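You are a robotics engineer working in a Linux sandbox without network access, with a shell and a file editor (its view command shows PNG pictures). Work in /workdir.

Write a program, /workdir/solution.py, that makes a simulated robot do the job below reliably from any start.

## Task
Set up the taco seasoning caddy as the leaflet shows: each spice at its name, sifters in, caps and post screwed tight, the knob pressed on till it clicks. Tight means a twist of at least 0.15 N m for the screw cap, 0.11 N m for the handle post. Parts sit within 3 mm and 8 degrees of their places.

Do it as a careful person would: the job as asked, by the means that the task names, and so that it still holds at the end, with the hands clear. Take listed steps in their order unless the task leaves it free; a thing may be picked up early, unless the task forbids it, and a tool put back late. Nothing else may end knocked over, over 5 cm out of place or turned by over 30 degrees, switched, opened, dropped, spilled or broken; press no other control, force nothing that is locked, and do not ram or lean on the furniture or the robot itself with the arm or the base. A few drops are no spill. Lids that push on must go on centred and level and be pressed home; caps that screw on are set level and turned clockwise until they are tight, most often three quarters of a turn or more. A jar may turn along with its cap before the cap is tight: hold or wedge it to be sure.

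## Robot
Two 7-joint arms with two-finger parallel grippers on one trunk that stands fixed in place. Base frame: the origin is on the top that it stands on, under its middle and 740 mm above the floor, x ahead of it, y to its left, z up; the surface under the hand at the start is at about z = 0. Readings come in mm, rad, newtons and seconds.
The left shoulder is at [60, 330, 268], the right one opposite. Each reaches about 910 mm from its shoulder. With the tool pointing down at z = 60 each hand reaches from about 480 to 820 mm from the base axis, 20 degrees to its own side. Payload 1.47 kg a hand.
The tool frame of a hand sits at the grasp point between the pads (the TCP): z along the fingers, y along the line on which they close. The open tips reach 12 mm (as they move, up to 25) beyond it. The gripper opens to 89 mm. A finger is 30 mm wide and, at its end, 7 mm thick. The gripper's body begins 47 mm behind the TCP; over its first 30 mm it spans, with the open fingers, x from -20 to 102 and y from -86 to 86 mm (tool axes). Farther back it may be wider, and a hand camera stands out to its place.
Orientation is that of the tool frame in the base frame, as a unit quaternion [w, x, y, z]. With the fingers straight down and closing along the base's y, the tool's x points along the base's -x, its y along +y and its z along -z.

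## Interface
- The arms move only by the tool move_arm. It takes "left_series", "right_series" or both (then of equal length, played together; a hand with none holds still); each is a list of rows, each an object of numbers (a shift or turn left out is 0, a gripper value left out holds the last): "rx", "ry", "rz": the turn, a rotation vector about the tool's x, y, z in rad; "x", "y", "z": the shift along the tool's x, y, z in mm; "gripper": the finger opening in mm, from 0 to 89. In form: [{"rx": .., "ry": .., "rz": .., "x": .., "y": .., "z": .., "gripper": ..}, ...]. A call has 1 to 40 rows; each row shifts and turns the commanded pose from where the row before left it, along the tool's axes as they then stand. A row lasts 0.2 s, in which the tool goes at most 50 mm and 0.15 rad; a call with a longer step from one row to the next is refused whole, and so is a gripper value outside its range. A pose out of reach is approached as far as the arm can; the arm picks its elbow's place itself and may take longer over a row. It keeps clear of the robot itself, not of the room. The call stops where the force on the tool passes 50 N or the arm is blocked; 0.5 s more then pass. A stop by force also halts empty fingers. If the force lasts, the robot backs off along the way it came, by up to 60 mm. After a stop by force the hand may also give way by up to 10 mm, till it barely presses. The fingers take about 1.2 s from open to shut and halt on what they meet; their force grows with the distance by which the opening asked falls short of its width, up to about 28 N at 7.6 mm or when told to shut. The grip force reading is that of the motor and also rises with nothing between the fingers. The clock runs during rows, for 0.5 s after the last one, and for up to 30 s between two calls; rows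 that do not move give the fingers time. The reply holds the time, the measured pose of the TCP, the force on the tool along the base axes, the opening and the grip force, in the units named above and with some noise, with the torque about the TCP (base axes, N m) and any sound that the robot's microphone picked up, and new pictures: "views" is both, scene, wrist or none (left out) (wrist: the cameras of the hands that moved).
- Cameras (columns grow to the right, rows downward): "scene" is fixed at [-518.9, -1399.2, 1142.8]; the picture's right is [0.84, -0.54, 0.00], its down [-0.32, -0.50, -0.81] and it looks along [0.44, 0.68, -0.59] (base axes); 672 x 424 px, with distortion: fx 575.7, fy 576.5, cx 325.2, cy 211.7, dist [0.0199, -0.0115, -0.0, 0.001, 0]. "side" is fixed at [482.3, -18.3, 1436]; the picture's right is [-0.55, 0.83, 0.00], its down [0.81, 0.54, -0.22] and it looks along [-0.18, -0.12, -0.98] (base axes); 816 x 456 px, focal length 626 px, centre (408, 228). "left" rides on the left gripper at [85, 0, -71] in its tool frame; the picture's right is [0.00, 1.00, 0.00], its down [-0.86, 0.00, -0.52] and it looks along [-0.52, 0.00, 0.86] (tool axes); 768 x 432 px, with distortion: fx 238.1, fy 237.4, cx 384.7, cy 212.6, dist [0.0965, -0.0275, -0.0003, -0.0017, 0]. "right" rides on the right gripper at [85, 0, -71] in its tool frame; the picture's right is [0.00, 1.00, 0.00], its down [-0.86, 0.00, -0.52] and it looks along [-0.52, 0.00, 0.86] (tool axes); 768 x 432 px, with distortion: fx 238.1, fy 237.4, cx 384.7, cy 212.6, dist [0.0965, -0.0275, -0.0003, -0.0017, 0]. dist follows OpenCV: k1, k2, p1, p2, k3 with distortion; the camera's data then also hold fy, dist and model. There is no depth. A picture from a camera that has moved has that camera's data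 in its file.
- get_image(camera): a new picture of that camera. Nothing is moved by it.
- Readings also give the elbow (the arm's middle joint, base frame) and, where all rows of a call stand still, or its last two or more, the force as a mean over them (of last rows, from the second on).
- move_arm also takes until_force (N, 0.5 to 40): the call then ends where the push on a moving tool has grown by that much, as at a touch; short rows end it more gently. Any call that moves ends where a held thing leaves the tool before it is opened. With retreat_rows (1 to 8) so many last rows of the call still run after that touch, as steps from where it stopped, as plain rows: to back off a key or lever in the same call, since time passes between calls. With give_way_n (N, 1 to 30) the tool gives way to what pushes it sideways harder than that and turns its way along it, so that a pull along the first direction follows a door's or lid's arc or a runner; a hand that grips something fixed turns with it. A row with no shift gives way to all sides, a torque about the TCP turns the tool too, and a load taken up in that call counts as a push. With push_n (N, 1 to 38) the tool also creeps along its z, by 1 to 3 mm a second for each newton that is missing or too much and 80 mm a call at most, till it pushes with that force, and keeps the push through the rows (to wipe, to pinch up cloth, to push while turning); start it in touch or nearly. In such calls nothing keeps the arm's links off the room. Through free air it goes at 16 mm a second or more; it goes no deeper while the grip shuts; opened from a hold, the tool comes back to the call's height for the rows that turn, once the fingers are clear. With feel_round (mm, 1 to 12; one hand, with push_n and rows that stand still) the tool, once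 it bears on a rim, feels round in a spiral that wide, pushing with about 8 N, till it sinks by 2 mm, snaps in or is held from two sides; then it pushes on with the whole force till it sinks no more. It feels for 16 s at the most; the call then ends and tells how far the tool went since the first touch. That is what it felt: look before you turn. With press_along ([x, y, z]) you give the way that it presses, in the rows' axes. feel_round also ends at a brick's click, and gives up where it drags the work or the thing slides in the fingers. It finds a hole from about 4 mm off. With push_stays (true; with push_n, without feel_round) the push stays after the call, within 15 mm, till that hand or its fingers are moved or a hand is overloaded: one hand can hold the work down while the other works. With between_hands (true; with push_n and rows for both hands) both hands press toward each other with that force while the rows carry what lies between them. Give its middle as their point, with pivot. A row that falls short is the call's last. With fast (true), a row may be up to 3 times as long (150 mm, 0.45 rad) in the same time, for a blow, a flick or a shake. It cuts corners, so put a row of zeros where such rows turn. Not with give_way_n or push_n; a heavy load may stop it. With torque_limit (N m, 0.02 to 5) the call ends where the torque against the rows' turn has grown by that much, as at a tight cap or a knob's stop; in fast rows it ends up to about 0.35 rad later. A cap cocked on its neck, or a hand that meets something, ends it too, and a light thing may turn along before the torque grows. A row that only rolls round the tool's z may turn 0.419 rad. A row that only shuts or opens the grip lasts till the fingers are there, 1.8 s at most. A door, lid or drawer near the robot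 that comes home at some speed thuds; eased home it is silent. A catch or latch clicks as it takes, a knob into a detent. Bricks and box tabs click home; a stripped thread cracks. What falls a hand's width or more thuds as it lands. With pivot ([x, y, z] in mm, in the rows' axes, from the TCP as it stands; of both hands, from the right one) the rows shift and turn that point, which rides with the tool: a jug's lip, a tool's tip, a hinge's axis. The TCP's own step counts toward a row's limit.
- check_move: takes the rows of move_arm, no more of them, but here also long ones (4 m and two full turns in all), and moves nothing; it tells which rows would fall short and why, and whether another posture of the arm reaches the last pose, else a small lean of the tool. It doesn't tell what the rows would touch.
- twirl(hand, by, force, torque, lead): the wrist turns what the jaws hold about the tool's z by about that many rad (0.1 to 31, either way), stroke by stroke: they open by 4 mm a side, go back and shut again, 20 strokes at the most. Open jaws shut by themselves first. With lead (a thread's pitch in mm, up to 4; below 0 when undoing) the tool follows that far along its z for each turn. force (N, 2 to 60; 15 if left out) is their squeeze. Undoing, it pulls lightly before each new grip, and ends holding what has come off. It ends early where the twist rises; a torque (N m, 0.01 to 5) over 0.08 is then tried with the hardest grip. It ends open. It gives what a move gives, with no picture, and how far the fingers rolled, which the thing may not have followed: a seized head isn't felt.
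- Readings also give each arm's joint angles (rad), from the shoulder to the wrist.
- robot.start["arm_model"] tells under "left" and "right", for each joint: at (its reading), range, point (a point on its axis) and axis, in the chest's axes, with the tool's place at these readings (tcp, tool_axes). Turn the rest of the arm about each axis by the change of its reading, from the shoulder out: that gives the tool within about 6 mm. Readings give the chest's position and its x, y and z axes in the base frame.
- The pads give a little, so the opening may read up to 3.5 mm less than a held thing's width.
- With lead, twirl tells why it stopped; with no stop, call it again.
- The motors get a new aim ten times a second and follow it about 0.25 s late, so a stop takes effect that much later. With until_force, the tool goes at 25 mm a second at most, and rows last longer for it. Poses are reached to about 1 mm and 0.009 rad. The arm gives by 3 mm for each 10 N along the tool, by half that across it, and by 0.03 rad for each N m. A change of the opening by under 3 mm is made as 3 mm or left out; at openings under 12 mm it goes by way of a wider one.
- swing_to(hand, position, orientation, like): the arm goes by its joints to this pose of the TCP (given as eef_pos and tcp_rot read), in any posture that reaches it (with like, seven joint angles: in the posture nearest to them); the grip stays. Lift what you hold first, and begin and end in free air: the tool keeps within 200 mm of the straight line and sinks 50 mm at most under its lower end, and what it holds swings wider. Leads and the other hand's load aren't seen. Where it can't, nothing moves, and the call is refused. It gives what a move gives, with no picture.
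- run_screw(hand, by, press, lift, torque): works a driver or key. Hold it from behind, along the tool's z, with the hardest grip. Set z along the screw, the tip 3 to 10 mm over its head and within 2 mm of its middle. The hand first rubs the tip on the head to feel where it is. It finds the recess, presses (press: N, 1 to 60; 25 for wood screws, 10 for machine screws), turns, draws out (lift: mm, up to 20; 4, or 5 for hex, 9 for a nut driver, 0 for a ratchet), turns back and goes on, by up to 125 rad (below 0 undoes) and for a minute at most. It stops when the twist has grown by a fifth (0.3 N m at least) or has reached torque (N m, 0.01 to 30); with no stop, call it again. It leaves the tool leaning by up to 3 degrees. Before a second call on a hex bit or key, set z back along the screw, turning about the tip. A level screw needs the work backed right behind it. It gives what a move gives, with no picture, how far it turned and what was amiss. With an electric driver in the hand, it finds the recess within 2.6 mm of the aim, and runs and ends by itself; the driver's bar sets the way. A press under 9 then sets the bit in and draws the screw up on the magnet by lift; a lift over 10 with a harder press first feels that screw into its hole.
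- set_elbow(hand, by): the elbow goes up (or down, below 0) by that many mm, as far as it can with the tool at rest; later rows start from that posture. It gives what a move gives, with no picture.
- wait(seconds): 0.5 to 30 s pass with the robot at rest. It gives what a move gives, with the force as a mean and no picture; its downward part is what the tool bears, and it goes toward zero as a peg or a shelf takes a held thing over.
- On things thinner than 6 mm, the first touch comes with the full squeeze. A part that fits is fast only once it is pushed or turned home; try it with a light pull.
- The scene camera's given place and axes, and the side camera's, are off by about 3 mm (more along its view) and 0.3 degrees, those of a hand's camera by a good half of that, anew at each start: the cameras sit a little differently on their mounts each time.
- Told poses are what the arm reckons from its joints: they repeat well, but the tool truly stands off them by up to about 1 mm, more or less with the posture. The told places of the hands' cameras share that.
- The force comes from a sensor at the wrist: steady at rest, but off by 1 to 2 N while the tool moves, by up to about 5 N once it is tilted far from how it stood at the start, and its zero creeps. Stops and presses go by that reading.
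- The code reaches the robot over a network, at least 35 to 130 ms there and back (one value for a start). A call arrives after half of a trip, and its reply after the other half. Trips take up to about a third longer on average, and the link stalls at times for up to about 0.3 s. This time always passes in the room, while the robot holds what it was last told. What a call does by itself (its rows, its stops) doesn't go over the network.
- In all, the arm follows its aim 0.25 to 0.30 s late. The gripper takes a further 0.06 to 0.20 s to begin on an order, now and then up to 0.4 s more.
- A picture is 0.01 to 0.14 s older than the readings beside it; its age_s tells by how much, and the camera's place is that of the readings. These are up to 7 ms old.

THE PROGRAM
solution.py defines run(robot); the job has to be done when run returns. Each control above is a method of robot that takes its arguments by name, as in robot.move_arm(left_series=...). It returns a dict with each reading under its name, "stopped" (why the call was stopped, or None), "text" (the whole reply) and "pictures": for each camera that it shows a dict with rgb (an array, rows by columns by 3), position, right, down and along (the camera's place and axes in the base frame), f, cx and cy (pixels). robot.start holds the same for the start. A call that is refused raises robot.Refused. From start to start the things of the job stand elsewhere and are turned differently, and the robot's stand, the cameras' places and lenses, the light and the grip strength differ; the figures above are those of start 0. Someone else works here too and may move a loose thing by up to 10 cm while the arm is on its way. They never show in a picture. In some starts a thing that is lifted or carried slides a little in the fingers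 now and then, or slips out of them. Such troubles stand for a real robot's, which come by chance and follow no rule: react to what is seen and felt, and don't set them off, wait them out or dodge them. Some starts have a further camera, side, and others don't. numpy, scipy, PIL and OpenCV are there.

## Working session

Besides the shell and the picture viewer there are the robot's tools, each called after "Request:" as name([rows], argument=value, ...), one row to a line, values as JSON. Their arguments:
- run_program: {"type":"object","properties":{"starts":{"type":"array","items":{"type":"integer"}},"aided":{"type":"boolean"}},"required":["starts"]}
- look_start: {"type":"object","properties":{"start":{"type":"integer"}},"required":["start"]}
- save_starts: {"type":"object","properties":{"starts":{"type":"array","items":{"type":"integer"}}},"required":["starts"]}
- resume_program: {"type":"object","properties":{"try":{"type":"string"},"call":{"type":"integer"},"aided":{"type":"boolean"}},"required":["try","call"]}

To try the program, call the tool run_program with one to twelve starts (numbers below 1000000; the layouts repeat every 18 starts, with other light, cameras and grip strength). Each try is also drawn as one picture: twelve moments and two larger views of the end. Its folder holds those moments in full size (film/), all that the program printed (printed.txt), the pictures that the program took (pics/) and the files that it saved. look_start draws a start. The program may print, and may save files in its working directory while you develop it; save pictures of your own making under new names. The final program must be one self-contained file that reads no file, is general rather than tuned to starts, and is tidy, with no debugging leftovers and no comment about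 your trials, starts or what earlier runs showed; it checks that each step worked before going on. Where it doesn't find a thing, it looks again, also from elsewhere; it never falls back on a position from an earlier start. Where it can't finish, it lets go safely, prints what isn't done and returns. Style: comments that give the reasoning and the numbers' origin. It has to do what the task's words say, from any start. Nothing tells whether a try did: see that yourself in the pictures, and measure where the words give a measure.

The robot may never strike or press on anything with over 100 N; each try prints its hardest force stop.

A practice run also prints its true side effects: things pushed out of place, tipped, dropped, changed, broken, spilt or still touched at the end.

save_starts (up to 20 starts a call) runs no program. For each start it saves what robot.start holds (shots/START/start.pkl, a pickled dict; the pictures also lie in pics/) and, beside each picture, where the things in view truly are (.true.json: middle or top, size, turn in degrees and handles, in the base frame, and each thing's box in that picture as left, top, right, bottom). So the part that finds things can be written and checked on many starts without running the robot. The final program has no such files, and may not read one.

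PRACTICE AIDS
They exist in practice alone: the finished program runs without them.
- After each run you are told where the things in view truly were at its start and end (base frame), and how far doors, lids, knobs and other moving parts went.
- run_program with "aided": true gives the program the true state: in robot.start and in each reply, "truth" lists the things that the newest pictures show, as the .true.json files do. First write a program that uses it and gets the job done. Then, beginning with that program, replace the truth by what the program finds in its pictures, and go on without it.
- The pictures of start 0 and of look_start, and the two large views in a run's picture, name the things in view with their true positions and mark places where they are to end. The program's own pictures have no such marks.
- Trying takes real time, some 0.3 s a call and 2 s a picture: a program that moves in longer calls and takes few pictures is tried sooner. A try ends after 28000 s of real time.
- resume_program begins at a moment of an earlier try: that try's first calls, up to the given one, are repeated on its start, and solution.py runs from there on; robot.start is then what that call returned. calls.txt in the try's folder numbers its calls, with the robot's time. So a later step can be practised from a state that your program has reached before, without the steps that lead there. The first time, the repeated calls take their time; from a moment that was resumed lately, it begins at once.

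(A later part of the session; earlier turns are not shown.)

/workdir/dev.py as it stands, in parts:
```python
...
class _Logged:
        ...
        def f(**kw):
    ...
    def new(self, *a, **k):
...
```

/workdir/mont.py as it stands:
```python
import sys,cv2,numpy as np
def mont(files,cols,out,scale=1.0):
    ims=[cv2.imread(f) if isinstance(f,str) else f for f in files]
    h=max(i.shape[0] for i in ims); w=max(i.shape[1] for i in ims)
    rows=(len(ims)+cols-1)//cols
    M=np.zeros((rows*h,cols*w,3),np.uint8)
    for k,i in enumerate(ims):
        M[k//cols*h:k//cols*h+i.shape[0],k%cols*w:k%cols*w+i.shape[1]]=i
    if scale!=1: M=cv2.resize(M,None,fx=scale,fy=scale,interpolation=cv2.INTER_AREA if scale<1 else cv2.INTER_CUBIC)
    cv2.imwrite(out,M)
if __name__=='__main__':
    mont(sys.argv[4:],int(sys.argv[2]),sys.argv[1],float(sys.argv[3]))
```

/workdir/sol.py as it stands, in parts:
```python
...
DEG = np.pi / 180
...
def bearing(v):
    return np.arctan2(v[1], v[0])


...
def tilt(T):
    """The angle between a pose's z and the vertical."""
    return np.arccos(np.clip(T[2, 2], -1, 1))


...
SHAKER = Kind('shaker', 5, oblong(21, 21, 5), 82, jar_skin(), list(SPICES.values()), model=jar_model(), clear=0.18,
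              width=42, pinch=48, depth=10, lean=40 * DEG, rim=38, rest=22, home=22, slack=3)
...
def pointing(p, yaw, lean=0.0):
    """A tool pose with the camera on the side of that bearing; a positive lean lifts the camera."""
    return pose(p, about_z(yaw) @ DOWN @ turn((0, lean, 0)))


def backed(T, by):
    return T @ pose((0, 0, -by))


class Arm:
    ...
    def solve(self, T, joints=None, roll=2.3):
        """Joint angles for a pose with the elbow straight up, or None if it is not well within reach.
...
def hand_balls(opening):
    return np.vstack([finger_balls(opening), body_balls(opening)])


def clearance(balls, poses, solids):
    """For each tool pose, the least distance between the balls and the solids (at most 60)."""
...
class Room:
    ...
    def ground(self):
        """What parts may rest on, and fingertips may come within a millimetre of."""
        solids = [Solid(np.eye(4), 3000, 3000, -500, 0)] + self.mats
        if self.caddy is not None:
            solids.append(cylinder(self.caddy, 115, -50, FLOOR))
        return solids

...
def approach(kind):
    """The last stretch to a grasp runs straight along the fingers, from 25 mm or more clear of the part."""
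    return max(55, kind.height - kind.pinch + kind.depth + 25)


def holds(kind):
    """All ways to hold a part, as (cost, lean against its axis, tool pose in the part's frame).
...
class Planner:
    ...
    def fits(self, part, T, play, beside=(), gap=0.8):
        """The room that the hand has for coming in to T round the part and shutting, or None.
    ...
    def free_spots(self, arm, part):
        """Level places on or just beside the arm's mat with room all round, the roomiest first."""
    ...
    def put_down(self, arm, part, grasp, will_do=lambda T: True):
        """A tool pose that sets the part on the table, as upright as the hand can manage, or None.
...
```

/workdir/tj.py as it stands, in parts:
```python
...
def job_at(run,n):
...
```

Request:
run_program(starts=[0,3,8,5,7], aided=true)

```text
start 0: the simulator could not run this start; take another

start 3: the program ran to its end; ended at 757 s after 352 calls; force stops 0; side effects: none; picture: runs/016_start3/film.png
truly, at the start (base frame, mm): chilli shaker middle [459.0, 248.0, 48.0], turned -32.0 degrees; cumin shaker middle [182.0, 318.0, 21.0], turned 131.0 degrees; paprika shaker middle [171.0, 189.0, 41.0], turned -128.0 degrees; garlic shaker middle [296.0, 252.0, 48.0], turned 171.0 degrees; oregano shaker middle [383.0, 253.0, 48.0], turned -104.0 degrees; sifter insert middle [245.0, -348.0, 14.0], turned -129.0 degrees; sifter insert middle [252.0, -265.0, 14.0], turned -90.0 degrees; sifter insert middle [182.0, -149.0, 7.0], turned -176.0 degrees; sifter insert middle [262.0, -162.0, 14.0], turned -33.0 degrees; sifter insert middle [309.0, -303.0, 14.0], turned 93.0 degrees; screw cap middle [383.0, -190.0, 19.0], turned -90.0 degrees; screw cap middle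 [383.0, -265.0, 19.0], turned -90.0 degrees; screw cap middle [372.0, -419.0, 12.0], turned 71.0 degrees; screw cap middle [476.0, -172.0, 19.0], turned -72.0 degrees; screw cap middle [457.0, -327.0, 19.0], turned 118.0 degrees; handle post middle [448.0, 347.0, 76.0], turned -91.0 degrees
truly, at the end (base frame, mm): chilli shaker middle [279.0, 0.0, 63.0], turned 0.0 degrees; cumin shaker middle [182.0, 318.0, 21.0], turned -163.0 degrees; paprika shaker middle [399.0, -39.0, 63.0], turned -125.0 degrees; garlic shaker middle [399.0, 39.0, 63.0], turned -144.0 degrees; oregano shaker middle [325.0, 62.0, 63.0], turned -72.0 degrees; sifter insert middle [245.0, -348.0, 14.0], turned -129.0 degrees; sifter insert middle [252.0, -265.0, 14.0], turned -90.0 degrees; sifter insert middle [182.0, -149.0, 7.0], turned -176.0 degrees; sifter insert middle [262.0, -162.0, 14.0], turned -33.0 degrees; sifter insert middle [309.0, -303.0, 14.0], turned 93.0 degrees; screw cap middle [383.0, -190.0, 19.0], turned -90.0 degrees; screw cap middle [383.0, -265.0, 19.0], turned -90.0 degrees; screw cap middle [372.0, -419.0, 12.0], turned 71.0 degrees; screw cap middle [476.0, -172.0, 19.0], turned -72.0 degrees; screw cap middle [457.0, -327.0, 19.0], turned 118.0 degrees; handle post middle [448.0, 347.0, 76.0], turned -91.0 degrees
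Not done: sifter of CHILLI, cap of CHILLI, sifter of PAPRIKA, cap of PAPRIKA, CUMIN, sifte | [352 756s] END cpu 6454 real 7847 pics 146 |  troubles 5

start 8: the simulator could not run this start; take another

start 5: the program ran to its end; ended at 1025 s after 496 calls; force stops 0; side effects: none; picture: runs/016_start5/film.png
truly, at the start (base frame, mm): chilli shaker middle [385.0, 253.0, 48.0], turned 149.0 degrees; cumin shaker middle [270.0, 240.0, 48.0], turned -93.0 degrees; paprika shaker middle [195.0, 114.0, 44.0], turned 35.0 degrees; garlic shaker middle [170.0, 192.0, 41.0], turned -111.0 degrees; oregano shaker middle [468.0, 151.0, 48.0], turned -89.0 degrees; sifter insert middle [252.0, -290.0, 14.0], turned -90.0 degrees; sifter insert middle [217.0, -344.0, 14.0], turned 55.0 degrees; sifter insert middle [248.0, -421.0, 14.0], turned 134.0 degrees; sifter insert middle [317.0, -290.0, 14.0], turned -90.0 degrees; sifter insert middle [179.0, -239.0, 7.0], turned 85.0 degrees; screw cap middle [383.0, -290.0, 19.0], turned -90.0 degrees; screw cap middle [383.0, -365.0, 19.0], turned -90.0 degrees; screw cap middle [416.0, -489.0, 17.0], turned 72.0 degrees; screw cap middle [448.0, -290.0, 19.0], turned -90.0 degrees; screw cap middle [448.0, -365.0, 19.0], turned -90.0 degrees; handle post middle [440.0, 240.0, 76.0], turned -90.0 degrees
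truly, at the end (base frame, mm): chilli shaker middle [280.0, -100.0, 63.0], turned 179.0 degrees; cumin shaker middle [325.0, -163.0, 63.0], turned -110.0 degrees; paprika shaker middle [398.0, -139.0, 63.0], turned 53.0 degrees; garlic shaker middle [398.0, -61.0, 63.0], turned -55.0 degrees; oregano shaker middle [325.0, -37.0, 63.0], turned -74.0 degrees; sifter insert middle [325.0, -162.0, 103.0], turned -65.0 degrees; sifter insert middle [399.0, -138.0, 103.0], turned 48.0 degrees; sifter insert middle [399.0, -61.0, 103.0], turned 132.0 degrees; sifter insert middle [280.0, -100.0, 103.0], turned -94.0 degrees; sifter insert middle [325.0, -37.0, 103.0], turned 86.0 degrees; screw cap middle [280.0, -100.0, 102.0], turned 169.0 degrees; screw cap middle [398.0, -139.0, 102.0], turned 160.0 degrees; screw cap middle [325.0, -37.0, 102.0], turned -37.0 degrees; screw cap middle [325.0, -163.0, 102.0], turned -165.0 degrees; screw cap middle [398.0, -61.0, 102.0], turned -171.0 degrees; handle post middle [345.0, -100.0, 91.0], turned 57.0 degrees
The caddy is set up. | [496 1025s] END cpu 62 real 2171 pics 144 |  troubles 1

start 7: the program ran to its end; ended at 1238 s after 555 calls; force stops 0; side effects: none; picture: runs/016_start7/film.png
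truly, at the start (base frame, mm): chilli shaker middle [324.0, 392.0, 48.0], turned 112.0 degrees; cumin shaker middle [139.0, 411.0, 41.0], turned -173.0 degrees; paprika shaker middle [233.0, 353.0, 48.0], turned 13.0 degrees; garlic shaker middle [152.0, 237.0, 45.0], turned -102.0 degrees; oregano shaker middle [418.0, 309.0, 48.0], turned 39.0 degrees; sifter insert middle [191.0, -121.0, 14.0], turned -46.0 degrees; sifter insert middle [126.0, -154.0, 7.0], turned -118.0 degrees; sifter insert middle [202.0, -290.0, 14.0], turned -90.0 degrees; sifter insert middle [267.0, -140.0, 14.0], turned -90.0 degrees; sifter insert middle [263.0, -244.0, 14.0], turned -94.0 degrees; screw cap middle [333.0, -140.0, 19.0], turned -90.0 degrees; screw cap middle [333.0, -215.0, 19.0], turned -90.0 degrees; screw cap middle [313.0, -366.0, 12.0], turned 80.0 degrees; screw cap middle [398.0, -140.0, 19.0], turned -90.0 degrees; screw cap middle [398.0, -215.0, 19.0], turned -90.0 degrees; handle post middle [390.0, 390.0, 76.0], turned -90.0 degrees
truly, at the end (base frame, mm): chilli shaker middle [229.0, 50.0, 63.0], turned -2.0 degrees; cumin shaker middle [275.0, -12.0, 63.0], turned 160.0 degrees; paprika shaker middle [348.0, 12.0, 63.0], turned -38.0 degrees; garlic shaker middle [349.0, 88.0, 63.0], turned -145.0 degrees; oregano shaker middle [275.0, 113.0, 63.0], turned 16.0 degrees; sifter insert middle [274.0, -12.0, 103.0], turned -52.0 degrees; sifter insert middle [275.0, 114.0, 103.0], turned -117.0 degrees; sifter insert middle [349.0, 88.0, 103.0], turned -75.0 degrees; sifter insert middle [348.0, 11.0, 103.0], turned -98.0 degrees; sifter insert middle [229.0, 51.0, 103.0], turned -82.0 degrees; screw cap middle [229.0, 50.0, 102.0], turned -171.0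 degrees; screw cap middle [275.0, -12.0, 102.0], turned 168.0 degrees; screw cap middle [275.0, 113.0, 102.0], turned 19.0 degrees; screw cap middle [349.0, 88.0, 102.0], turned 175.0 degrees; screw cap middle [348.0, 12.0, 102.0], turned 162.0 degrees; handle post middle [295.0, 50.0, 91.0], turned 73.0 degrees
The caddy is set up. | [555 1238s] END cpu 104 real 2485 pics 156 |  troubles 2
```

```bash
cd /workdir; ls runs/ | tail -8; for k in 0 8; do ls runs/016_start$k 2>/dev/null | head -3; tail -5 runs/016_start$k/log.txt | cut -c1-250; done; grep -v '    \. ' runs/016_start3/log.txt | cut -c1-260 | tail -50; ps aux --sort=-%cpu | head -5
```

```text
015_start7
015_start8
015_start9
016_start0
016_start3
016_start5
016_start7
016_start8
log.txt
pics
printed.txt
[118 189s]    . l swing   [300.9, -145.1, 195.0] F [0.2, -0.2, 0.4] w 51.2 j3,7 [0.065, -1.689] 
[119 190s]    . l move_ 1  [301.3, -145.1, 174.8] F [-0.5, -0.5, 0.2] w 51.2 j3,7 [0.068, -1.686] 
[120 190s] follow_caddy True [344.83, -200.34] 35.99 q 0.53 
[120 190s] seat inspect new shaker off [ 0.1 -0.1  0.2] tilt 0.2 q 0.52 rating 12.2 n 2 err [-0.5 -0.8  0.2] oregano tilt 0
[120 190s] choose NONE (1227.2s)
log.txt
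pics
printed.txt
[118 194s]    . l swing   [302.6, -48.3, 195.1] F [0.3, 0.4, 0.0] w 51.3 j3,7 [0.335, -1.703] 
[119 195s]    . l move_ 1  [301.8, -48.2, 174.7] F [0.1, 0.2, 0.3] w 51.3 j3,7 [0.339, -1.693] 
[120 195s] follow_caddy True [345.57, -100.23] 36.10 q 0.50 
[120 195s] seat inspect new shaker off [-0.7 -0.   0. ] tilt 0.8 q 0.51 rating 11.1 n 2 err [-0.2 -0.2 -0. ] oregano tilt 0
[120 195s] choose NONE (2089.1s)
[110 206s] seat inspect new shaker off [ 1.1 -0.   0.1] tilt 0.4 q 0.52 rating 14.9 n 2 err [ 0.6 -0.5  0.1] garlic tilt 0
[110 206s] choose == OREGANO: OREGANO [383.9 252.9  48.3] left at [384.1 253.   69. ] yaw -13 slant 1 play 14 rest None 
[114 211s] refit OREGANO [384.7 254.2  50.2] tilt 0.0 q 0.37 last 0.44 err [1.7 1.2 2.2] oregano tilt 0 tints [ 0.  0.  1.  6. 50.] 
[117 215s] refit OREGANO [383.4 252.9  48.2] tilt 0.0 q 0.46 last 0.56 err [ 0.4 -0.1  0.2] oregano tilt 0 tints [ 0.  0.  1.  6. 48.] 
[118 217s] take_hold OREGANO foot [-1.   0.  64.5] lean 0.0 
[121 222s] check_slide foot [-1.   0.  64.5] q 0.53 err [ 0.2  0.2 -0.5] oregano tilt 0 
[121 222s] follow_caddy True [345.34, -0.42] 35.84 q 0.47 
[123 225s] insert shaker foot at [ 0.3  0.2 -0.1] 
[130 232s] follow_caddy True [345.5, 0.14] 35.83 q 0.54 
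[130 232s] seat inspect new shaker off [ 0.4 -0.7 -0. ] tilt 0.2 q 0.45 rating 11.7 n 2 err [ 0.6  0.2 -0. ] oregano tilt 0
[130 232s] choose == PAPRIKA: PAPRIKA [105.8 161.3  40.8] left at [108.3 159.1  61. ] yaw -39 slant 14 play 14 rest None (764.4s)
[134 267s] refit PAPRIKA [105.6 161.1  40.4] tilt 0.0 q 0.61 last 0.61 err [ 0.6  0.1 -0.6] paprika tilt 0 tints [27. 80.  1.  0.  0.] 
[137 271s] refit PAPRIKA [106.1 160.5  41.6] tilt 0.0 q 0.59 last 0.58 err [ 1.1 -0.5  0.6] paprika tilt 0 tints [25. 68.  2.  0.  0.] 
[138 273s] take_hold PAPRIKA foot [12.3  0.  58.3] lean -15.0 
[140 278s] TROUBLE in carry the PAPRIKA slipped out of the fingers
the PAPRIKA slipped out of the fingers; looking again
[158 299s] follow_caddy True [345.5, -0.1] 35.92 q 0.55 
[162 304s] follow_caddy True [345.49, 0.36] 35.90 q 0.60 
[162 304s] seat look_again new shaker off [-2.3 -2.8 -0.9] tilt 3.3 q 0.07 rating 1.3 n 2 err [ -0.3 -79.4  -1. ] garlic tilt 0
[162 304s] take_stock PAPR[173,35,41]/0/r20 CUMI[183,318,21]/90/r16 post[448,347,76]/0/r13. (27.3s)
[162 304s] choose == PAPRIKA: PAPRIKA [173.1  34.7  40.9] left at [172.9  34.6  61.6] yaw -126 slant 0 play 14 rest None (646.0s)
[166 339s] refit PAPRIKA [173.   34.2  41.2] tilt 0.0 q 0.50 last 0.59 err [1.  0.2 0.2] paprika tilt 0 tints [18. 53.  3.  4.  0.] 
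[169 343s] refit PAPRIKA [172.9  34.4  41.5] tilt 0.0 q 0.55 last 0.61 err [0.9 0.4 0.5] paprika tilt 0 tints [24. 56.  4.  2.  0.] 
[170 346s] take_hold PAPRIKA foot [ 0.3 -0.  61.9] lean -0.1 
[173 352s] check_slide foot [ 0.3  0.  61.9] q 0.57 err [-0.3  0.6  0.2] paprika tilt 0 
[173 352s] follow_caddy True [345.34, 0.7] 35.77 q 0.51 
[175 355s] insert shaker foot at [-0.2 -0.2  0.4] 
[182 362s] follow_caddy True [345.51, 0.58] 35.78 q 0.58 
[182 362s] seat inspect new shaker off [ 0.5 -0.4 -0.6] tilt 0.2 q 0.60 rating 16.3 n 2 err [ 0.2  0.4 -0.6] paprika tilt 0
[182 362s] choose NONE (805.4s)
[227 448s] take_stock CUMI[183,318,22]/90/r21. (47.6s)
[227 448s] choose NONE (704.3s)
[227 448s] TROUBLE in advance no shaker is to be found or grasped
no shaker is to be found or grasped; looking again
[243 498s] follow_caddy True [345.25, -0.2] 35.95 q 0.57 
[243 498s] take_stock sift[252,-265,14]/0/r14 sift[309,-303,14]/0/r14 sift[262,-162,13]/1/r13 sift[245,-348,14]/1/r12 sift[182,-149,7]/1/r10 cap[383,-265,19]/1/r16 cap[383,-190,19]/2/r14 cap[476,-172,19]/3/r12 cap[457,-327,19]/1/r11 cap[372,-419,11]/1/r11 knob
[243 498s] choose NONE (864.0s)
[288 584s] take_stock CUMI[183,318,22]/90/r21. (37.4s)
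[288 584s] choose NONE (888.5s)
[288 584s] TROUBLE in advance no shaker is to be found or grasped
no shaker is to be found or grasped; looking again
[304 635s] follow_caddy True [345.18, 0.16] 35.86 q 0.57 
[304 635s] take_stock CUMI[183,318,21]/89/r13 post[448,347,76]/0/r12. (19.6s)
[304 635s] choose NONE (870.8s)
[349 721s] take_stock CUMI[183,318,22]/90/r21. (36.0s)
[349 721s] choose NONE (669.6s)
[349 721s] TROUBLE in advance no shaker is to be found or grasped
Stopped: no shaker is to be found or grasped
Not done: sifter of CHILLI, cap of CHILLI, sifter of PAPRIKA, cap of PAPRIKA, CUMIN, sifter of CUMIN, cap of CUMIN, sifter of GARLIC, cap of GARLIC, sifter of OREGANO, cap of OREGANO, post, knob
[352 756s] END cpu 6454 real 7847 pics 146
USER       PID %CPU %MEM    VSZ   RSS TTY      STAT START   TIME COMMAND
root         1  0.2  0.3  65568 13640 ?        S<Ll  2026   1:10 /process_api --firecracker-init --addr 0.0.0.0:2024 --max-ws-buffer-size 32768 --block-local-connections --log-vsock-port 5002 --control-vsock-port 5001 --listen-vsock-port 2024 --tcp-readiness-only --auth-required
root      4820  0.1  0.0      0     0 ?        I    00:04   0:01 [kdamond.0]
root      2574  0.0  0.0      0     0 ?        I     2026   0:02 [kworker/1:2-virtio_vsock]
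```

```bash
cd /workdir && cat tj.py tl.py; for k in 0 3 8; do grep -m2 take_stock runs/016_start$k/log.txt | cut -c1-300; grep -n "choose" runs/016_start$k/log.txt | cut -c1-200 | head -6; ls runs/016_start$k/*.pkl | tail -1; done; grep -v '    \. ' runs/016_start5/log.txt | grep -A8 TROUBLE | cut -c1-250;  grep -v '    \. ' runs/016_start7/log.txt | grep -A8 TROUBLE | cut -c1-250
```

```text
# rebuild a Job offline from a dev run's shot file
from tl import *
import types, os, re
def rawshot(f):
    p=pickle.load(open(f,'rb')); p['rgb']=cv2.imdecode(p['rgb'],cv2.IMREAD_COLOR); return p
def shot(f,cam=None):
    p=rawshot(f)
    if cam is None: cam=Camera(); cam.mount=p['mount']; cam.wood=p['wood']
    s=Shot(p,cam,p['tool'],p['opening']); s.p=p; s.truth=p['truth']; s.name=f; return s
def set_tool(job,h,T,q=None,opening=None):
    arm=job.left if h=='left' else job.right; x,y,z,w=Rotation.from_matrix(T[:3,:3]).as_quat()
    arm.readings[h+'_eef_pos']=T[:3,3]; arm.readings[h+'_tcp_rot']=[w,x,y,z]; arm.aim=T
    arm.readings[h+'_joint angles']=arm.solve(T,roll=3.1) if q is None else q
    if opening is not None: arm.readings[h+'_gripper_width']=opening
    return arm
def job_at(run,n):
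    st=pickle.load(open('shots/0/start.pkl','rb')); job=Job(types.SimpleNamespace(start=st,Refused=Exception))
    fs=sorted(glob.glob(run+'/s[0-9]*.pkl')); f=[x for x in fs if int(x[-8:-4])<=n][-1]; p=rawshot(f)
    if 'solids' in p:
        def mk(d):
            s=Solid.__new__(Solid); s.__dict__.update(d); return s
        job.room.fixed,job.room.mats=[[mk(d) for d in l] for l in p['solids']]; job.room.leaflet=p['leaflet']
    else: job.scout.find_furniture([shot(x) for x in fs[:10]])
    job.room.caddy=p['caddy']
    for k,name,T,m in p['parts']:
        part=Part({q.name:q for q in KINDS}[k],T); part.name=name; job.room.parts.append(part)
        if m: job.room.mounted[part]=np.linalg.inv(p['caddy'])@T
    set_tool(job,p['hand'],p['tool'],p.get('joints'),p['opening'])
    return job,p
# offline test helpers
import pickle, glob, time, sys
from sol import *
from mont import mont
RUNS=sorted(glob.glob('/workdir/runs/013_start*'))
def tool_of(st,h):
    q=st[h+'_tcp_rot']; return pose(st[h+'_eef_pos'],Rotation.from_quat([*q[1:],q[0]]).as_matrix())
def load(f,cam=None,h=None):
    p=pickle.load(open(f,'rb')); st=p['state']
    if h is None: h=min(('left','right'),key=lambda h:norm(np.array(st[h+'_eef_pos'])-p['position']))
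    s=Shot(p,cam or Camera(),tool_of(st,h),st[h+'_gripper_width']); s.truth=p.get('truth'); s.state=st; s.name=f
    return s
def draw(shot,items,scale=3,box=None,mask=False):
    im=cv2.resize(shot.rgb[:,:,::-1],None,fx=scale,fy=scale,interpolation=cv2.INTER_CUBIC)
    im=np.uint8(255*(im/255.)**0.7)
    if mask:
        m=cv2.resize(np.uint8(shot.depth<5000),None,fx=scale,fy=scale,interpolation=cv2.INTER_NEAREST)
        im[cv2.morphologyEx(m,cv2.MORPH_GRADIENT,np.ones((2,2)))>0]=(255,0,255)
    for model,T in items:
        uv,n,w,c=shot.project(model,(shot.view@T)[None]); r=shot.response(uv,n,c)[0]
        for p,ww,rr in zip(uv[0],w[0],r):
            if ww>0: cv2.circle(im,tuple((((p+.5)*scale-.5)*16).astype(int)),20,(0,255,0) if rr>0.3 else (255,0,0) if rr>0 else (0,0,255),-1,cv2.LINE_AA,4)
    if box is not None:
        c,r=box; u,v=(shot.pixels(c)*scale).astype(int); r=int(r*scale*238/apply(shot.view,c)[2])
        im=cv2.getRectSubPix(im,(2*r,2*r),(float(u),float(v)))
    return im
np.set_printoptions(suppress=True,linewidth=200)
KIND={'shaker':'jar','insert':'sifter','cap':'cap','post':'post'}
def kind_of(t): return KIND[t['name'].split()[-1]]
def tpose(t):
    return pose(np.array(t['centre'],float)-[0,0,t['size'][2]/2],about_z(t['yaw']*DEG))
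def cam_of(run,h):
    c=Camera(); c.mount=pickle.load(open('/workdir/tmp/cal.pkl','rb'))[run[-3:],h][0]; return c
KD=dict(jar=SHAKER,sifter=SIFTER,cap=CAP,post=POST,knob=KNOB)
[40 60s] take_stock CHIL[532,61,22]/88/r15 PAPR[161,12,42]/1/r14 OREG[478,-7,48]/0/r12 GARL[164,118,44]/1/r11 CUMI[271,139,48]/2/r10 post[440,140,75]/0/r14. (16.4s)
[40 60s] take_stock sift[316,-465,14]/1/r12 sift[308,-351,14]/1/r12 sift[282,-555,14]/1/r10 sift[171,-367,7]/1/r10 sift[173,-441,7]/1/r9 cap[446,-389,19]/1/r13 cap[381,-390,19]/1/r12 cap[418,-469,19]/2/r12 cap[490,-459,17]/17/r10 cap[354,-590,16]/15/r7 knob[464,-605,12]/5/r7. (4.0s)
28:[40 60s] choose == PAPRIKA: PAPRIKA [161.1  12.2  41.6] left at [160.8  12.3  62.2] yaw -119 slant 1 play 14 rest None 
51:[60 111s] choose == CUMIN: CUMIN [271.5 139.4  48.5] left at [272.3 139.4  69.1] yaw -93 slant 2 play 14 rest None 
74:[80 140s] choose == GARLIC: GARLIC [164.5 118.4  43.6] left at [164.5 117.9  64.3] yaw 17 slant 1 play 14 rest None 
97:[100 166s] choose == OREGANO: OREGANO [477.8  -7.3  47.6] left at [477.7  -7.3  68.3] yaw -63 slant 0 play 14 rest None 
120:[120 190s] choose NONE (1227.2s)
runs/016_start0/s0120.pkl
[41 65s] take_stock OREG[383,253,49]/1/r13 PAPR[172,190,41]/1/r13 CHIL[458,248,49]/1/r11 GARL[297,252,48]/1/r11 CUMI[182,318,22]/88/r9 post[448,347,76]/0/r11. (16.4s)
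[41 65s] take_stock sift[309,-303,13]/1/r12 sift[252,-265,13]/1/r12 sift[262,-162,14]/1/r12 sift[245,-348,13]/3/r10 sift[182,-148,6]/1/r9 cap[383,-265,19]/2/r12 cap[457,-327,19]/2/r12 cap[383,-190,19]/2/r11 cap[476,-172,19]/2/r11 cap[372,-419,12]/1/r11 knob[452,-418,12]/2/r10. (3.9s)
29:[41 65s] choose == CHILLI: CHILLI [458.5 247.7  49.3] left at [458.1 248.   70. ] yaw -31 slant 1 play 14 rest None 
52:[61 116s] choose == PAPRIKA: PAPRIKA [172.1 190.2  41.3] left at [173.7 188.7  61.8] yaw -38 slant 9 play 14 rest None 
77:[90 150s] choose == GARLIC: GARLIC [296.7 251.9  47.8] left at [296.6 251.9  68.5] yaw -99 slant 1 play 14 rest None 
100:[110 206s] choose == OREGANO: OREGANO [383.9 252.9  48.3] left at [384.1 253.   69. ] yaw -13 slant 1 play 14 rest None 
123:[130 232s] choose == PAPRIKA: PAPRIKA [105.8 161.3  40.8] left at [108.3 159.1  61. ] yaw -39 slant 14 play 14 rest None (764.4s)
153:[162 304s] choose == PAPRIKA: PAPRIKA [173.1  34.7  40.9] left at [172.9  34.6  61.6] yaw -126 slant 0 play 14 rest None (646.0s)
runs/016_start3/s0349.pkl
[40 63s] take_stock CHIL[534,187,21]/88/r14 OREG[453,107,50]/1/r12 PAPR[304,125,48]/2/r10 GARL[172,191,41]/2/r9 CUMI[326,247,48]/1/r9 post[441,239,75]/1/r13. (16.6s)
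[40 63s] take_stock sift[305,-436,14]/0/r13 sift[262,-272,14]/1/r13 sift[251,-440,14]/2/r12 sift[245,-391,14]/1/r12 sift[251,-104,37]/88/r10 cap[448,-290,18]/2/r12 cap[383,-290,18]/2/r12 cap[395,-369,19]/2/r12 cap[463,-359,20]/2/r10 cap[310,-517,12]/2/r8 knob[477,-460,19]/7/r9. (4.1s)
28:[40 63s] choose == PAPRIKA: PAPRIKA [304.  125.   47.7] left at [303.4 125.4  68.3] yaw -18 slant 2 play 14 rest None 
51:[60 112s] choose == CUMIN: CUMIN [326.3 246.7  48. ] left at [326.  246.7  68.7] yaw -77 slant 1 play 14 rest None 
74:[80 142s] choose == GARLIC: GARLIC [171.8 190.9  40.6] left at [171.7 187.7  60.9] yaw -84 slant 14 play 14 rest None 
97:[100 170s] choose == OREGANO: OREGANO [453.1 107.3  49.8] left at [452.8 107.7  70.5] yaw -25 slant 1 play 14 rest None 
120:[120 195s] choose NONE (2089.1s)
runs/016_start8/s0120.pkl
[174 270s] TROUBLE in refit the sifter is not where it was seen
the sifter is not where it was seen; looking again
[192 288s] follow_caddy True [344.4, -100.18] 36.02 q 0.58 
[196 294s] follow_caddy True [344.24, -100.53] 35.98 q 0.61 
[196 294s] seat look_again new sifter off [-2.1 -0.6 -7.1] tilt 2.2 q 0.19 rating 0.6 n 2 err [116.7 -39.1  -3.9] sifter tilt 0
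[196 294s] take_stock sift[297,-314,14]/0/r17 sift[248,-421,14]/0/r16 sift[178,-239,6]/1/r15 sift[217,-344,14]/1/r14 cap[383,-290,18]/1/r19 cap[383,-365,19]/1/r19 cap[448,-290,18]/1/r19 cap[448,-365,19]/1/r18 cap[416,-489,16]/14/r10 knob[482,-481,17]
[196 294s] choose == sifter of CUMIN: sifter [ 297.5 -313.7   13.6] right at [ 297.5 -313.9   36.3] yaw -75 slant 0 play 14 rest None 
[200 308s] refit sifter [ 297.6 -314.    14. ] tilt 0.0 q 0.72 last 0.66 err [-0.4 -1.   0. ] sifter tilt 0 
[203 312s] refit sifter [ 297.7 -314.    14.3] tilt 0.0 q 0.70 last 0.57 err [-0.3 -1.   0.3] sifter tilt 0 
[64 111s] TROUBLE in refit the PAPRIKA is not where it was seen
the PAPRIKA is not where it was seen; looking again
[80 130s] follow_caddy True [293.54, 51.56] 36.11 q 0.53 
[84 135s] follow_caddy True [294.09, 51.38] 35.70 q 0.56 
[84 135s] seat look_again new shaker off [-1.5 -3.3 -0.4] tilt 2.1 q 0.06 rating 1.2 n 2 err [118.9 -41.   -0.5] chilli tilt 0
[84 135s] take_stock CUMI[138,412,41]/2/r15 PAPR[275,295,48]/2/r15 GARL[151,239,41]/2/r10 OREG[417,309,49]/2/r9 post[389,390,75]/0/r18. (26.4s)
[84 135s] choose == CUMIN: CUMIN [138.  412.2  41.3] left at [144.2 413.   60.4] yaw 8 slant 28 play 14 rest None 
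[88 166s] refit CUMIN [138.  411.7  41. ] tilt 0.0 q 0.49 last 0.54 err [-1.   0.7  0. ] cumin tilt 0 tints [ 3.  9. 73.  3.  9.] 
[91 170s] refit CUMIN [138.2 411.7  41.4] tilt 0.0 q 0.53 last 0.56 err [-0.8  0.7  0.4] cumin tilt 0 tints [ 2.  7. 65.  2.  7.] 
--
[187 406s] TROUBLE in insert the PAPRIKA does not go in
the PAPRIKA does not go in; looking again
[208 435s] follow_caddy True [293.24, 51.36] 36.01 q 0.56 
[212 440s] follow_caddy True [294.0, 51.56] 35.75 q 0.56 
[212 440s] seat look_again new shaker off [-1.8 -2.7 -1.2] tilt 2.4 q 0.06 rating 1.0 n 2 err [72.7 23.1 -1.2] cumin tilt 0
[212 440s] take_stock PAPR[342,272,48]/1/r18 post[389,391,74]/0/r15. (24.8s)
[212 440s] choose == PAPRIKA: PAPRIKA [341.7 272.4  48.2] left at [341.3 272.3  68.9] yaw -89 slant 1 play 14 rest None 
[216 470s] refit PAPRIKA [341.6 272.2  48.9] tilt 0.0 q 0.44 last 0.51 err [-0.4  0.2  0.9] paprika tilt 0 tints [13. 50.  1.  6.  0.] 
[219 474s] refit PAPRIKA [340.9 272.5  48.3] tilt 0.0 q 0.49 last 0.57 err [-1.1  0.5  0.3] paprika tilt 0 tints [19. 55.  3.  4.  0.] 
```

```bash
cd /workdir && python3 -c "
from PIL import Image
ims=[Image.open(f'shots/{k}/pics/'+[f for f in sorted(__import__('os').listdir(f'shots/{k}/pics')) if f.endswith('scene.png')][0]) for k in (0,3,8)]
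W=sum(i.width for i in ims); o=Image.new('RGB',(W,ims[0].height)); x=0
for i in ims: o.paste(i,(x,0)); x+=i.width
o.save('tmp/a.png')"; ls shots/0/pics shots/3/pics
```

```text
shots/0/pics:
000_left.json
000_left.png
000_left.true.json
000_right.json
000_right.png
000_right.true.json
000_scene.json
000_scene.png
000_scene.true.json
000_side.json
000_side.png
000_side.true.json

shots/3/pics:
000_left.json
000_left.png
000_left.true.json
000_right.json
000_right.png
000_right.true.json
000_scene.json
000_scene.png
000_scene.true.json
000_side.json
000_side.png
000_side.true.json
```

```bash
cd /workdir && awk -F'[][ ]' '$2>=146 && $2<=194' runs/016_start7/log.txt | cut -c1-330; grep -i -A18 "^start 8\|^== 8\|^8 " summ.txt | head -30
```

```text
[147 251s]    . l move_ 5  [280.3, 295.4, 137.2] F [0.3, -0.2, 0.3] w 55.9 j3,7 [-0.197, 0.539] 
[148 251s] refit PAPRIKA [276.8 294.5  50. ] tilt 0.0 q 0.45 last 0.43 err [0.8 0.5 2. ] paprika tilt 0 tints [17. 63.  1.  3.  0.] 
[149 252s]    . l move_ 1  [277.5, 294.9, 130.0] F [0.9, -0.5, 0.2] w 55.9 j3,7 [-0.178, 0.555] 
[150 255s]    . l move_ 12 {'until_force': 5} [277.2, 294.3, 71.1] F [0.7, -0.5, 0.5] w 55.9 j3,7 [-0.201, 0.552] 
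[151 255s] refit PAPRIKA [276.9 294.5  50.5] tilt 0.0 q 0.48 last 0.47 err [0.9 0.5 2.5] paprika tilt 0 tints [18. 62.  2.  4.  0.] 
[152 257s]    . l move_ 1  [277.2, 294.2, 71.3] F [0.6, -0.5, 0.6] w 42.0 j3,7 [-0.201, 0.553] 
[152 257s] take_hold PAPRIKA foot [-0.1 -0.  61.8] lean -0.1 
[153 258s]    . l move_ 3  [276.1, 294.6, 96.2] F [0.5, -0.3, -0.5] w 42.0 j3,7 [-0.206, 0.565] 
[154 264s]    . l move_ 24  [347.1, 12.3, 114.4] F [0.8, -0.2, -0.4] w 42.0 j3,7 [0.075, 0.209] 
[155 264s] check_slide foot [-0.1  0.  63.7] q 0.45 err [ 0.9 -0.5  3.7] paprika tilt 0 
[155 264s] follow_caddy True [293.85, 51.46] 35.63 q 0.52 
[156 265s]    . l move_ 1  [347.3, 12.2, 110.2] F [0.8, -0.1, -0.4] w 42.0 j3,7 [0.075, 0.209] 
[157 267s]    . l move_ 6 {'until_force': 6} [348.6, 11.5, 89.4] F [2.6, -1.2, 0.4] w 42.0 j3,7 [0.077, 0.218] stopped in row 6 (left hand): TOUCH
[158 284s]    . l move_ 3 {'push_n': 8, 'feel_round': 3} [350.2, 11.0, 89.3] F [-2.2, -3.2, 7.8] w 42.0 j3,7 [0.094, 0.208] the left tool went since the first touch: [1.9, -0.4, 0.1]
[159 286s]    . l move_ 5 {'push_n': 2, 'give_way_n': 1} [349.9, 11.0, 89.3] F [0.1, -1.8, 3.3] w 42.0 j3,7 [0.096, 0.202] 
[160 287s]    . l move_ 4  [349.8, 11.7, 106.0] F [0.6, -0.2, -0.2] w 42.0 j3,7 [0.098, 0.201] 
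[161 288s]    . l move_ 1  [350.3, 13.4, 108.6] F [0.8, -0.3, -0.3] w 42.0 j3,7 [0.098, 0.192] 
[162 290s]    . l move_ 6 {'until_force': 6} [349.3, 11.5, 89.0] F [-0.5, -2.4, 0.5] w 42.0 j3,7 [0.101, 0.197] stopped in row 6 (left hand): TOUCH
[163 307s]    . l move_ 3 {'push_n': 8, 'feel_round': 3} [350.0, 11.6, 89.4] F [-2.7, -4.8, 6.1] w 42.0 j3,7 [0.115, 0.206] the left tool went since the first touch: [0.7, 0.2, 0.2]
[164 309s]    . l move_ 5 {'push_n': 2, 'give_way_n': 1} [348.8, 11.9, 89.3] F [1.0, -1.1, 2.6] w 42.0 j3,7 [0.117, 0.215] 
[165 310s]    . l move_ 4  [349.4, 12.3, 105.5] F [0.5, -0.1, -0.2] w 42.0 j3,7 [0.119, 0.209] 
[166 311s]    . l move_ 1  [349.4, 16.7, 108.9] F [1.0, -0.2, -0.1] w 42.0 j3,7 [0.115, 0.194] 
[167 312s]    . l move_ 6 {'until_force': 6} [349.1, 15.1, 104.8] F [0.2, -0.4, 0.4] w 42.0 j3,7 [0.117, 0.194] stopped in row 3 (left hand): TOUCH
[168 316s]    . l move_ 3 {'push_n': 8, 'feel_round': 3} [349.8, 10.9, 89.2] F [0.4, 0.0, 1.1] w 42.0 j3,7 [0.122, 0.208] the left tool went since the first touch: [0.7, -3.6, -15.2] stopped in row 3 (left hand): it sank and bears again, or is held from two sides; the commanded pose is now the measured one
[169 318s]    . l move_ 5 {'push_n': 2, 'give_way_n': 1} [350.0, 10.7, 89.2] F [0.1, 0.5, 2.9] w 42.0 j3,7 [0.122, 0.208] 
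[170 335s]    . l move_ 3 {'push_n': 8, 'feel_round': 3} [349.1, 13.0, 89.4] F [1.9, -6.3, 9.9] w 42.0 j3,7 [0.138, 0.166] the left tool went since the first touch: [-1.0, 2.0, 0.5]
[171 337s]    . l move_ 5 {'push_n': 2, 'give_way_n': 1} [349.0, 12.7, 89.2] F [2.6, -1.2, 2.7] w 42.0 j3,7 [0.138, 0.19] 
[172 338s]    . l move_ 4  [347.7, 13.6, 104.7] F [0.8, -0.4, -0.5] w 42.0 j3,7 [0.141, 0.185] 
[173 339s]    . l move_ 2  [344.1, 13.9, 110.6] F [0.8, -0.1, -0.1] w 42.0 j3,7 [0.145, 0.201] 
[174 341s]    . l move_ 6 {'until_force': 6} [345.0, 13.1, 104.3] F [0.8, 0.0, 0.4] w 42.0 j3,7 [0.147, 0.204] stopped in row 4 (left hand): TOUCH
[175 358s]    . l move_ 3 {'push_n': 8, 'feel_round': 3} [347.0, 15.0, 103.6] F [-2.1, -0.2, 7.8] w 42.0 j3,7 [0.159, 0.211] the left tool went since the first touch: [2.1, 1.5, -0.6]
[176 360s]    . l move_ 5 {'push_n': 2, 'give_way_n': 1} [346.8, 15.9, 104.0] F [-1.8, -1.1, 3.3] w 42.0 j3,7 [0.159, 0.201] 
[177 360s]    . l move_ 1  [346.6, 16.3, 105.6] F [1.1, 0.0, -0.2] w 42.0 j3,7 [0.159, 0.202] 
[178 362s]    . l move_ 2  [343.9, 9.7, 108.9] F [0.8, 0.1, -0.3] w 42.0 j3,7 [0.166, 0.213] 
[179 363s]    . l move_ 6 {'until_force': 6} [345.0, 11.0, 103.7] F [1.0, 1.8, 0.8] w 42.0 j3,7 [0.166, 0.216] stopped in row 4 (left hand): TOUCH
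[180 380s]    . l move_ 3 {'push_n': 8, 'feel_round': 3} [345.9, 11.1, 102.8] F [3.3, -1.3, 7.0] w 42.0 j3,7 [0.176, 0.227] the left tool went since the first touch: [0.5, 0.4, -0.5]
[181 382s]    . l move_ 5 {'push_n': 2, 'give_way_n': 1} [344.3, 13.0, 103.2] F [1.3, -1.5, 2.8] w 42.0 j3,7 [0.176, 0.237] 
[182 382s]    . l move_ 1  [344.0, 13.4, 104.6] F [0.6, 0.0, -0.4] w 42.0 j3,7 [0.176, 0.236] 
[183 384s]    . l move_ 2  [348.6, 8.2, 110.3] F [0.8, -0.2, -0.3] w 42.0 j3,7 [0.18, 0.22] 
[184 386s]    . l move_ 6 {'until_force': 6} [351.3, 8.2, 90.1] F [3.4, -1.2, -0.6] w 42.0 j3,7 [0.178, 0.23] stopped in row 6 (left hand): TOUCH
[185 403s]    . l move_ 3 {'push_n': 8, 'feel_round': 3} [352.2, 10.8, 90.0] F [-5.3, -3.1, 9.0] w 42.0 j3,7 [0.192, 0.148] the left tool went since the first touch: [1.2, 2.5, -0.2]
[186 404s]    . l move_ 5 {'push_n': 2, 'give_way_n': 1} [351.6, 11.3, 89.8] F [-0.2, -2.2, 3.2] w 42.0 j3,7 [0.192, 0.162] 
[187 406s]    . l move_ 4  [352.3, 11.7, 105.4] F [0.9, -0.4, -0.1] w 42.0 j3,7 [0.194, 0.155] 
[187 406s] TROUBLE in insert the PAPRIKA does not go in
[188 407s]    . l move_ 3  [352.1, 12.1, 125.8] F [0.7, -0.1, -0.2] w 42.0 j3,7 [0.195, 0.148] 
[189 412s]    . l move_ 21  [344.5, 272.0, 90.7] F [0.8, -0.2, -0.4] w 42.0 j3,7 [-0.079, 0.248] 
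[190 414s]    . l move_ 6 {'until_force': 3} [345.0, 271.6, 74.5] F [0.6, 0.0, 1.1] w 42.0 j3,7 [-0.08, 0.244] stopped in row 6 (left hand): TOUCH
[191 415s]    . l move_ 1  [345.0, 271.6, 74.4] F [0.7, 0.0, 0.4] w 51.2 j3,7 [-0.08, 0.244] 
[192 417s]    . l move_ 5  [344.9, 271.6, 143.3] F [0.9, 0.1, 0.5] w 51.2 j3,7 [-0.065, 0.246] 
[193 418s]    . l move_ 2  [343.9, 272.0, 194.7] F [1.1, 0.0, 0.2] w 51.2 j3,7 [-0.056, 0.244] 
[194 420s]    . l swing   [355.0, 248.8, 195.3] F [0.7, 0.0, 0.4] w 51.2 j3,7 [-0.002, -0.89] 
```

```bash
cd /workdir && cat > t10.py <<'EOF'
from tj import *
for run,n in (('runs/016_start0',120),('runs/016_start8',120),('runs/016_start3',182)):
    job,p=job_at(run,n); room=job.room; pl=job.workers[job.left].planner
    part=[q for q in room.parts if q.kind is SHAKER and q not in room.mounted][0]
    print(run,part.name,part.centre,'axis',part.T[:3,2].round(2),'caddy',room.caddy[:2,3],'leaf',room.leaflet[:2,3],bearing(room.leaflet[:,0])/DEG)
    costs,leans,local=pl.holds[SHAKER]; tools=part.T@local
    slant=np.arccos(np.clip(-tools[:,2,2],-1,1))
    ok=(slant<70*DEG)&(np.abs(tools[:,2,1])<0.2)
    for arm in job.arms:
      res={}
      for i in np.flatnonzero(ok):
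        T=tools[i]; r=res.setdefault(round(leans[i]/DEG),[0,0,0,0,0]); r[0]+=1
        g=clearance(hand_balls(42),T,room.ground())[0]>0.8; r[1]+=g
        f=g and pl.fits(part,T,8) is not None; r[2]+=f
        s=arm.solve(T); r[3]+= s is not None
        r[4]+= f and s is not None and arm.solve(backed(T,approach(SHAKER)),s) is not None
      print(arm.name,' '.join(f"{k}:{''.join(map(lambda v:str(int(v)),v[1:]))}" for k,v in sorted(res.items())))
EOF
time python3 t10.py; grep -n "" summ.txt | sed -n '1,12p' | cut -c1-300
```

```text
runs/016_start0 CHILLI [531.62047914  60.89175416  21.52438334] axis [ 0.98 -0.18  0.03] caddy [ 344.9448762  -199.81810862] leaf [ 530.48909372 -206.26366308] 0.6419646853117457
left -155:0080 -150:0080 -145:0080 -140:0080 -135:0080 -130:2080 -125:7000 -120:7000 -115:8300 -110:8700 -105:8800 -100:8800 -95:8800 -90:8800 -85:8800 -80:8500 -75:8300 -70:8000 -65:8000 -60:8000 -55:7000 -50:7000 -45:7000 -40:5000 -35:5000 -30:5000 -25:5000 -20:2000 20:0000 25:0000 30:0000 35:0000 40:1000 45:4000 50:7040 55:7080 60:8080 65:8080 70:8080 75:8383 80:8585 85:8888 90:8888 95:8888 100:8888 105:8888 110:8700 115:8300 120:7000 125:7000 130:7000 135:5000 140:5000 145:5000 150:4000 155:1000
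right -155:0080 -150:0080 -145:0080 -140:0080 -135:0080 -130:2080 -125:7080 -120:7080 -115:8383 -110:8787 -105:8888 -100:8888 -95:8888 -90:8888 -85:8833 -80:8500 -75:8300 -70:8000 -65:8000 -60:8000 -55:7000 -50:7000 -45:7000 -40:5000 -35:5000 -30:5000 -25:5000 -20:2000 20:0000 25:0000 30:0000 35:0000 40:1000 45:4000 50:7000 55:7000 60:8060 65:8080 70:8080 75:8383 80:8585 85:8888 90:8888 95:8888 100:8888 105:8888 110:8787 115:8383 120:7080 125:7080 130:7080 135:5080 140:5000 145:5000 150:4000 155:1000
runs/016_start8 CHILLI [533.77612526 186.72010951  20.90096327] axis [1.   0.04 0.03] caddy [ 345.46329618 -100.14981726] leaf [ 530.69150769 -125.96807607] 4.393255625178976
left -155:0080 -150:0080 -145:0080 -140:0080 -135:0080 -130:2080 -125:7080 -120:7000 -115:8000 -110:8300 -105:8800 -100:8800 -95:8800 -90:8800 -85:8800 -80:8800 -75:8800 -70:8100 -65:8000 -60:8000 -55:7000 -50:7000 -45:5000 -40:5000 -35:5000 -30:5000 -25:5000 -20:2000 20:0000 25:0000 30:0000 35:0000 40:1050 45:4080 50:7080 55:7080 60:8080 65:8080 70:8181 75:8787 80:8888 85:8888 90:8888 95:8888 100:8888 105:8877 110:8300 115:8000 120:7000 125:7020 130:7000 135:5000 140:5000 145:5000 150:4000 155:1000
right -155:0080 -150:0080 -145:0080 -140:0080 -135:0080 -130:2080 -125:7080 -120:7080 -115:8080 -110:8383 -105:8888 -100:8888 -95:8887 -90:8800 -85:8800 -80:8800 -75:8800 -70:8100 -65:8000 -60:8000 -55:7000 -50:7000 -45:5000 -40:5000 -35:5000 -30:5000 -25:5000 -20:2000 20:0000 25:0000 30:0000 35:0000 40:1000 45:4000 50:7000 55:7000 60:8000 65:8000 70:8100 75:8700 80:8800 85:8853 90:8888 95:8888 100:8888 105:8888 110:8383 115:8080 120:7080 125:7080 130:7080 135:5080 140:5080 145:5050 150:4000 155:1000
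runs/016_start3 PAPRIKA [398.58609768 -38.63613596  63.39220306] axis [ 0. -0.  1.] caddy [345.34148758   0.69620238] leaf [530.31317284  -0.73992867] 0.19502172124692552
left -70:00160 -65:61241 -60:194244 -55:298248 -50:3215218 -45:3217239 -40:32182410 -35:32202418 -30:32212421 -25:32232423 -20:32262424 -15:32292424 -10:32322424 -5:32322424 0:32322424 5:32322424 10:32322424 15:32292421 20:32292321 25:32281615 30:3224118 35:322384 40:321982 45:321700 50:321600 55:32800 60:32800 65:32800 70:16600
right -70:00160 -65:61241 -60:194314 -55:298328 -50:32153215 -45:32173210 -40:32182410 -35:32202412 -30:32212413 -25:32232415 -20:32262418 -15:32292421 -10:32322424 -5:32322424 0:32322424 5:32322424 10:32322424 15:32292421 20:32291714 25:322896 30:322483 35:322383 40:321911 45:321700 50:321600 55:32800 60:32800 65:32800 70:16600
1:=== start 0 ['scene', 'right', 'left', 'side'] L [389.3, -42.7, 282.8] R [360.5, -487.4, 352.9]
2:   chilli shaker [532.0, 62.0, 21.0] [42.0, 42.0, 82.0] 170.0 90 [0.0, 42.0] 
3:   cumin shaker [270.0, 140.0, 48.0] [42.0, 42.0, 82.0] -93.0 0 [7.0, 89.0] 
4:   garlic shaker [164.0, 117.0, 41.0] [42.0, 42.0, 82.0] 19.0 0 [0.0, 82.0] 
5:   handle post [440.0, 140.0, 76.0] [22.0, 22.0, 137.0] -90.0 0 [7.0, 144.0] 
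6:   oregano shaker [478.0, -7.0, 48.0] [42.0, 42.0, 82.0] -153.0 0 [7.0, 89.0] 
7:   paprika shaker [161.0, 12.0, 41.0] [42.0, 42.0, 82.0] -120.0 0 [0.0, 82.0] 
8:   screw cap [355.0, -590.0, 16.0] [43.0, 43.0, 23.0] 57.0 14 [-2.0, 35.0] 
9:   screw cap [383.0, -390.0, 19.0] [43.0, 43.0, 23.0] -90.0 0 [7.0, 30.0] 
10:   screw cap [420.0, -470.0, 19.0] [43.0, 43.0, 23.0] 120.0 0 [7.0, 30.0] 
11:   screw cap [448.0, -390.0, 19.0] [43.0, 43.0, 23.0] -90.0 0 [7.0, 30.0] 
12:   screw cap [492.0, -460.0, 17.0] [43.0, 43.0, 23.0] -176.0 16 [0.0, 34.0] 
real	0m18.151s
user	0m18.135s
sys	0m0.079s
```

```bash
cd /workdir && cat > t10.py <<'EOF'
from tj import *
job,p=job_at('runs/016_start0',120); room=job.room; pl=job.workers[job.left].planner; arm=job.left
part=[q for q in room.parts if q.kind is SHAKER and q not in room.mounted][0]
t=time.time(); spots=pl.free_spots(arm,part); print(spots,time.time()-t)
costs,leans,local=pl.holds[SHAKER]
for lean in (-65,-55,-45,-35,35,45,55,65,75,85):
    i=np.flatnonzero((abs(leans-lean*DEG)<0.01)&(costs==0))[0]
    t=time.time(); r=pl.put_down(arm,part,np.linalg.inv(local[i]))
    print(lean,None if r is None else (r[:3,3].round(),round(tilt(r@np.linalg.inv(local[i]))/DEG), round(bearing(r[:,0])/DEG)),round(time.time()-t,2))
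# reach map: for distance d from base and slant s, which yaws (relative to radial) can be solved
for d in (130,200,280,360,440,520,600):
  row=[]
  for lean in (-60,-45,-30,0,30,45,60,75):
    row.append(''.join('#' if arm.solve(pointing((60+d,330,45),y*DEG,lean*DEG)) is not None else '.' for y in range(-180,180,30)))
  print(d,' '.join(row))
EOF
time python3 t10.py
```

```text
[array([319.9448762 ,  45.18189138,   7.        ]), array([394.9448762 ,  20.18189138,   7.        ]), array([144.9448762 , -54.81810862,   0.        ]), array([369.9448762 ,  95.18189138,   7.        ])] 0.015428304672241211
-65 (array([307.,  45.,  40.]), 90, 0) 0.02
-55 (array([380.,  20.,  39.]), 90, 0) 0.07
-45 (array([330.,  45.,  65.]), 0, 0) 0.02
-35 (array([328.,  45.,  66.]), 0, 0) 0.02
35 (array([320.,  53.,  66.]), 0, -90) 0.05
45 (array([403.,   6.,  38.]), 90, -60) 0.2
55 (array([335.,  45.,  39.]), 90, 0) 0.17
65 (array([333.,  45.,  40.]), 90, 0) 0.17
75 (array([330.,  45.,  41.]), 90, 0) 0.02
85 (array([328.,  45.,  42.]), 90, 0) 0.02
130 ..#########. ...#######.. ....#####... ............ ............ ............ ............ ............
200 ..#########. ...#######.. ...#######.. ............ ............ ............ ............ ............
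280 ..#########. .########### .########### ..#########. .....#.#.... ............ ............ ............
360 .########### .########### .########### ..#########. ....##.##... ............ ............ ............
440 .########### .########### .########### ..#########. ....##.##... ............ ............ ............
520 .####...#### .########### .########### ..#########. ...###.###.. ............ ............ ............
600 .###.....### .####...#### .####...#### ..#########. ...###.###.. ...###.###.. ............ ............
real	0m2.498s
user	0m2.651s
sys	0m0.036s
```

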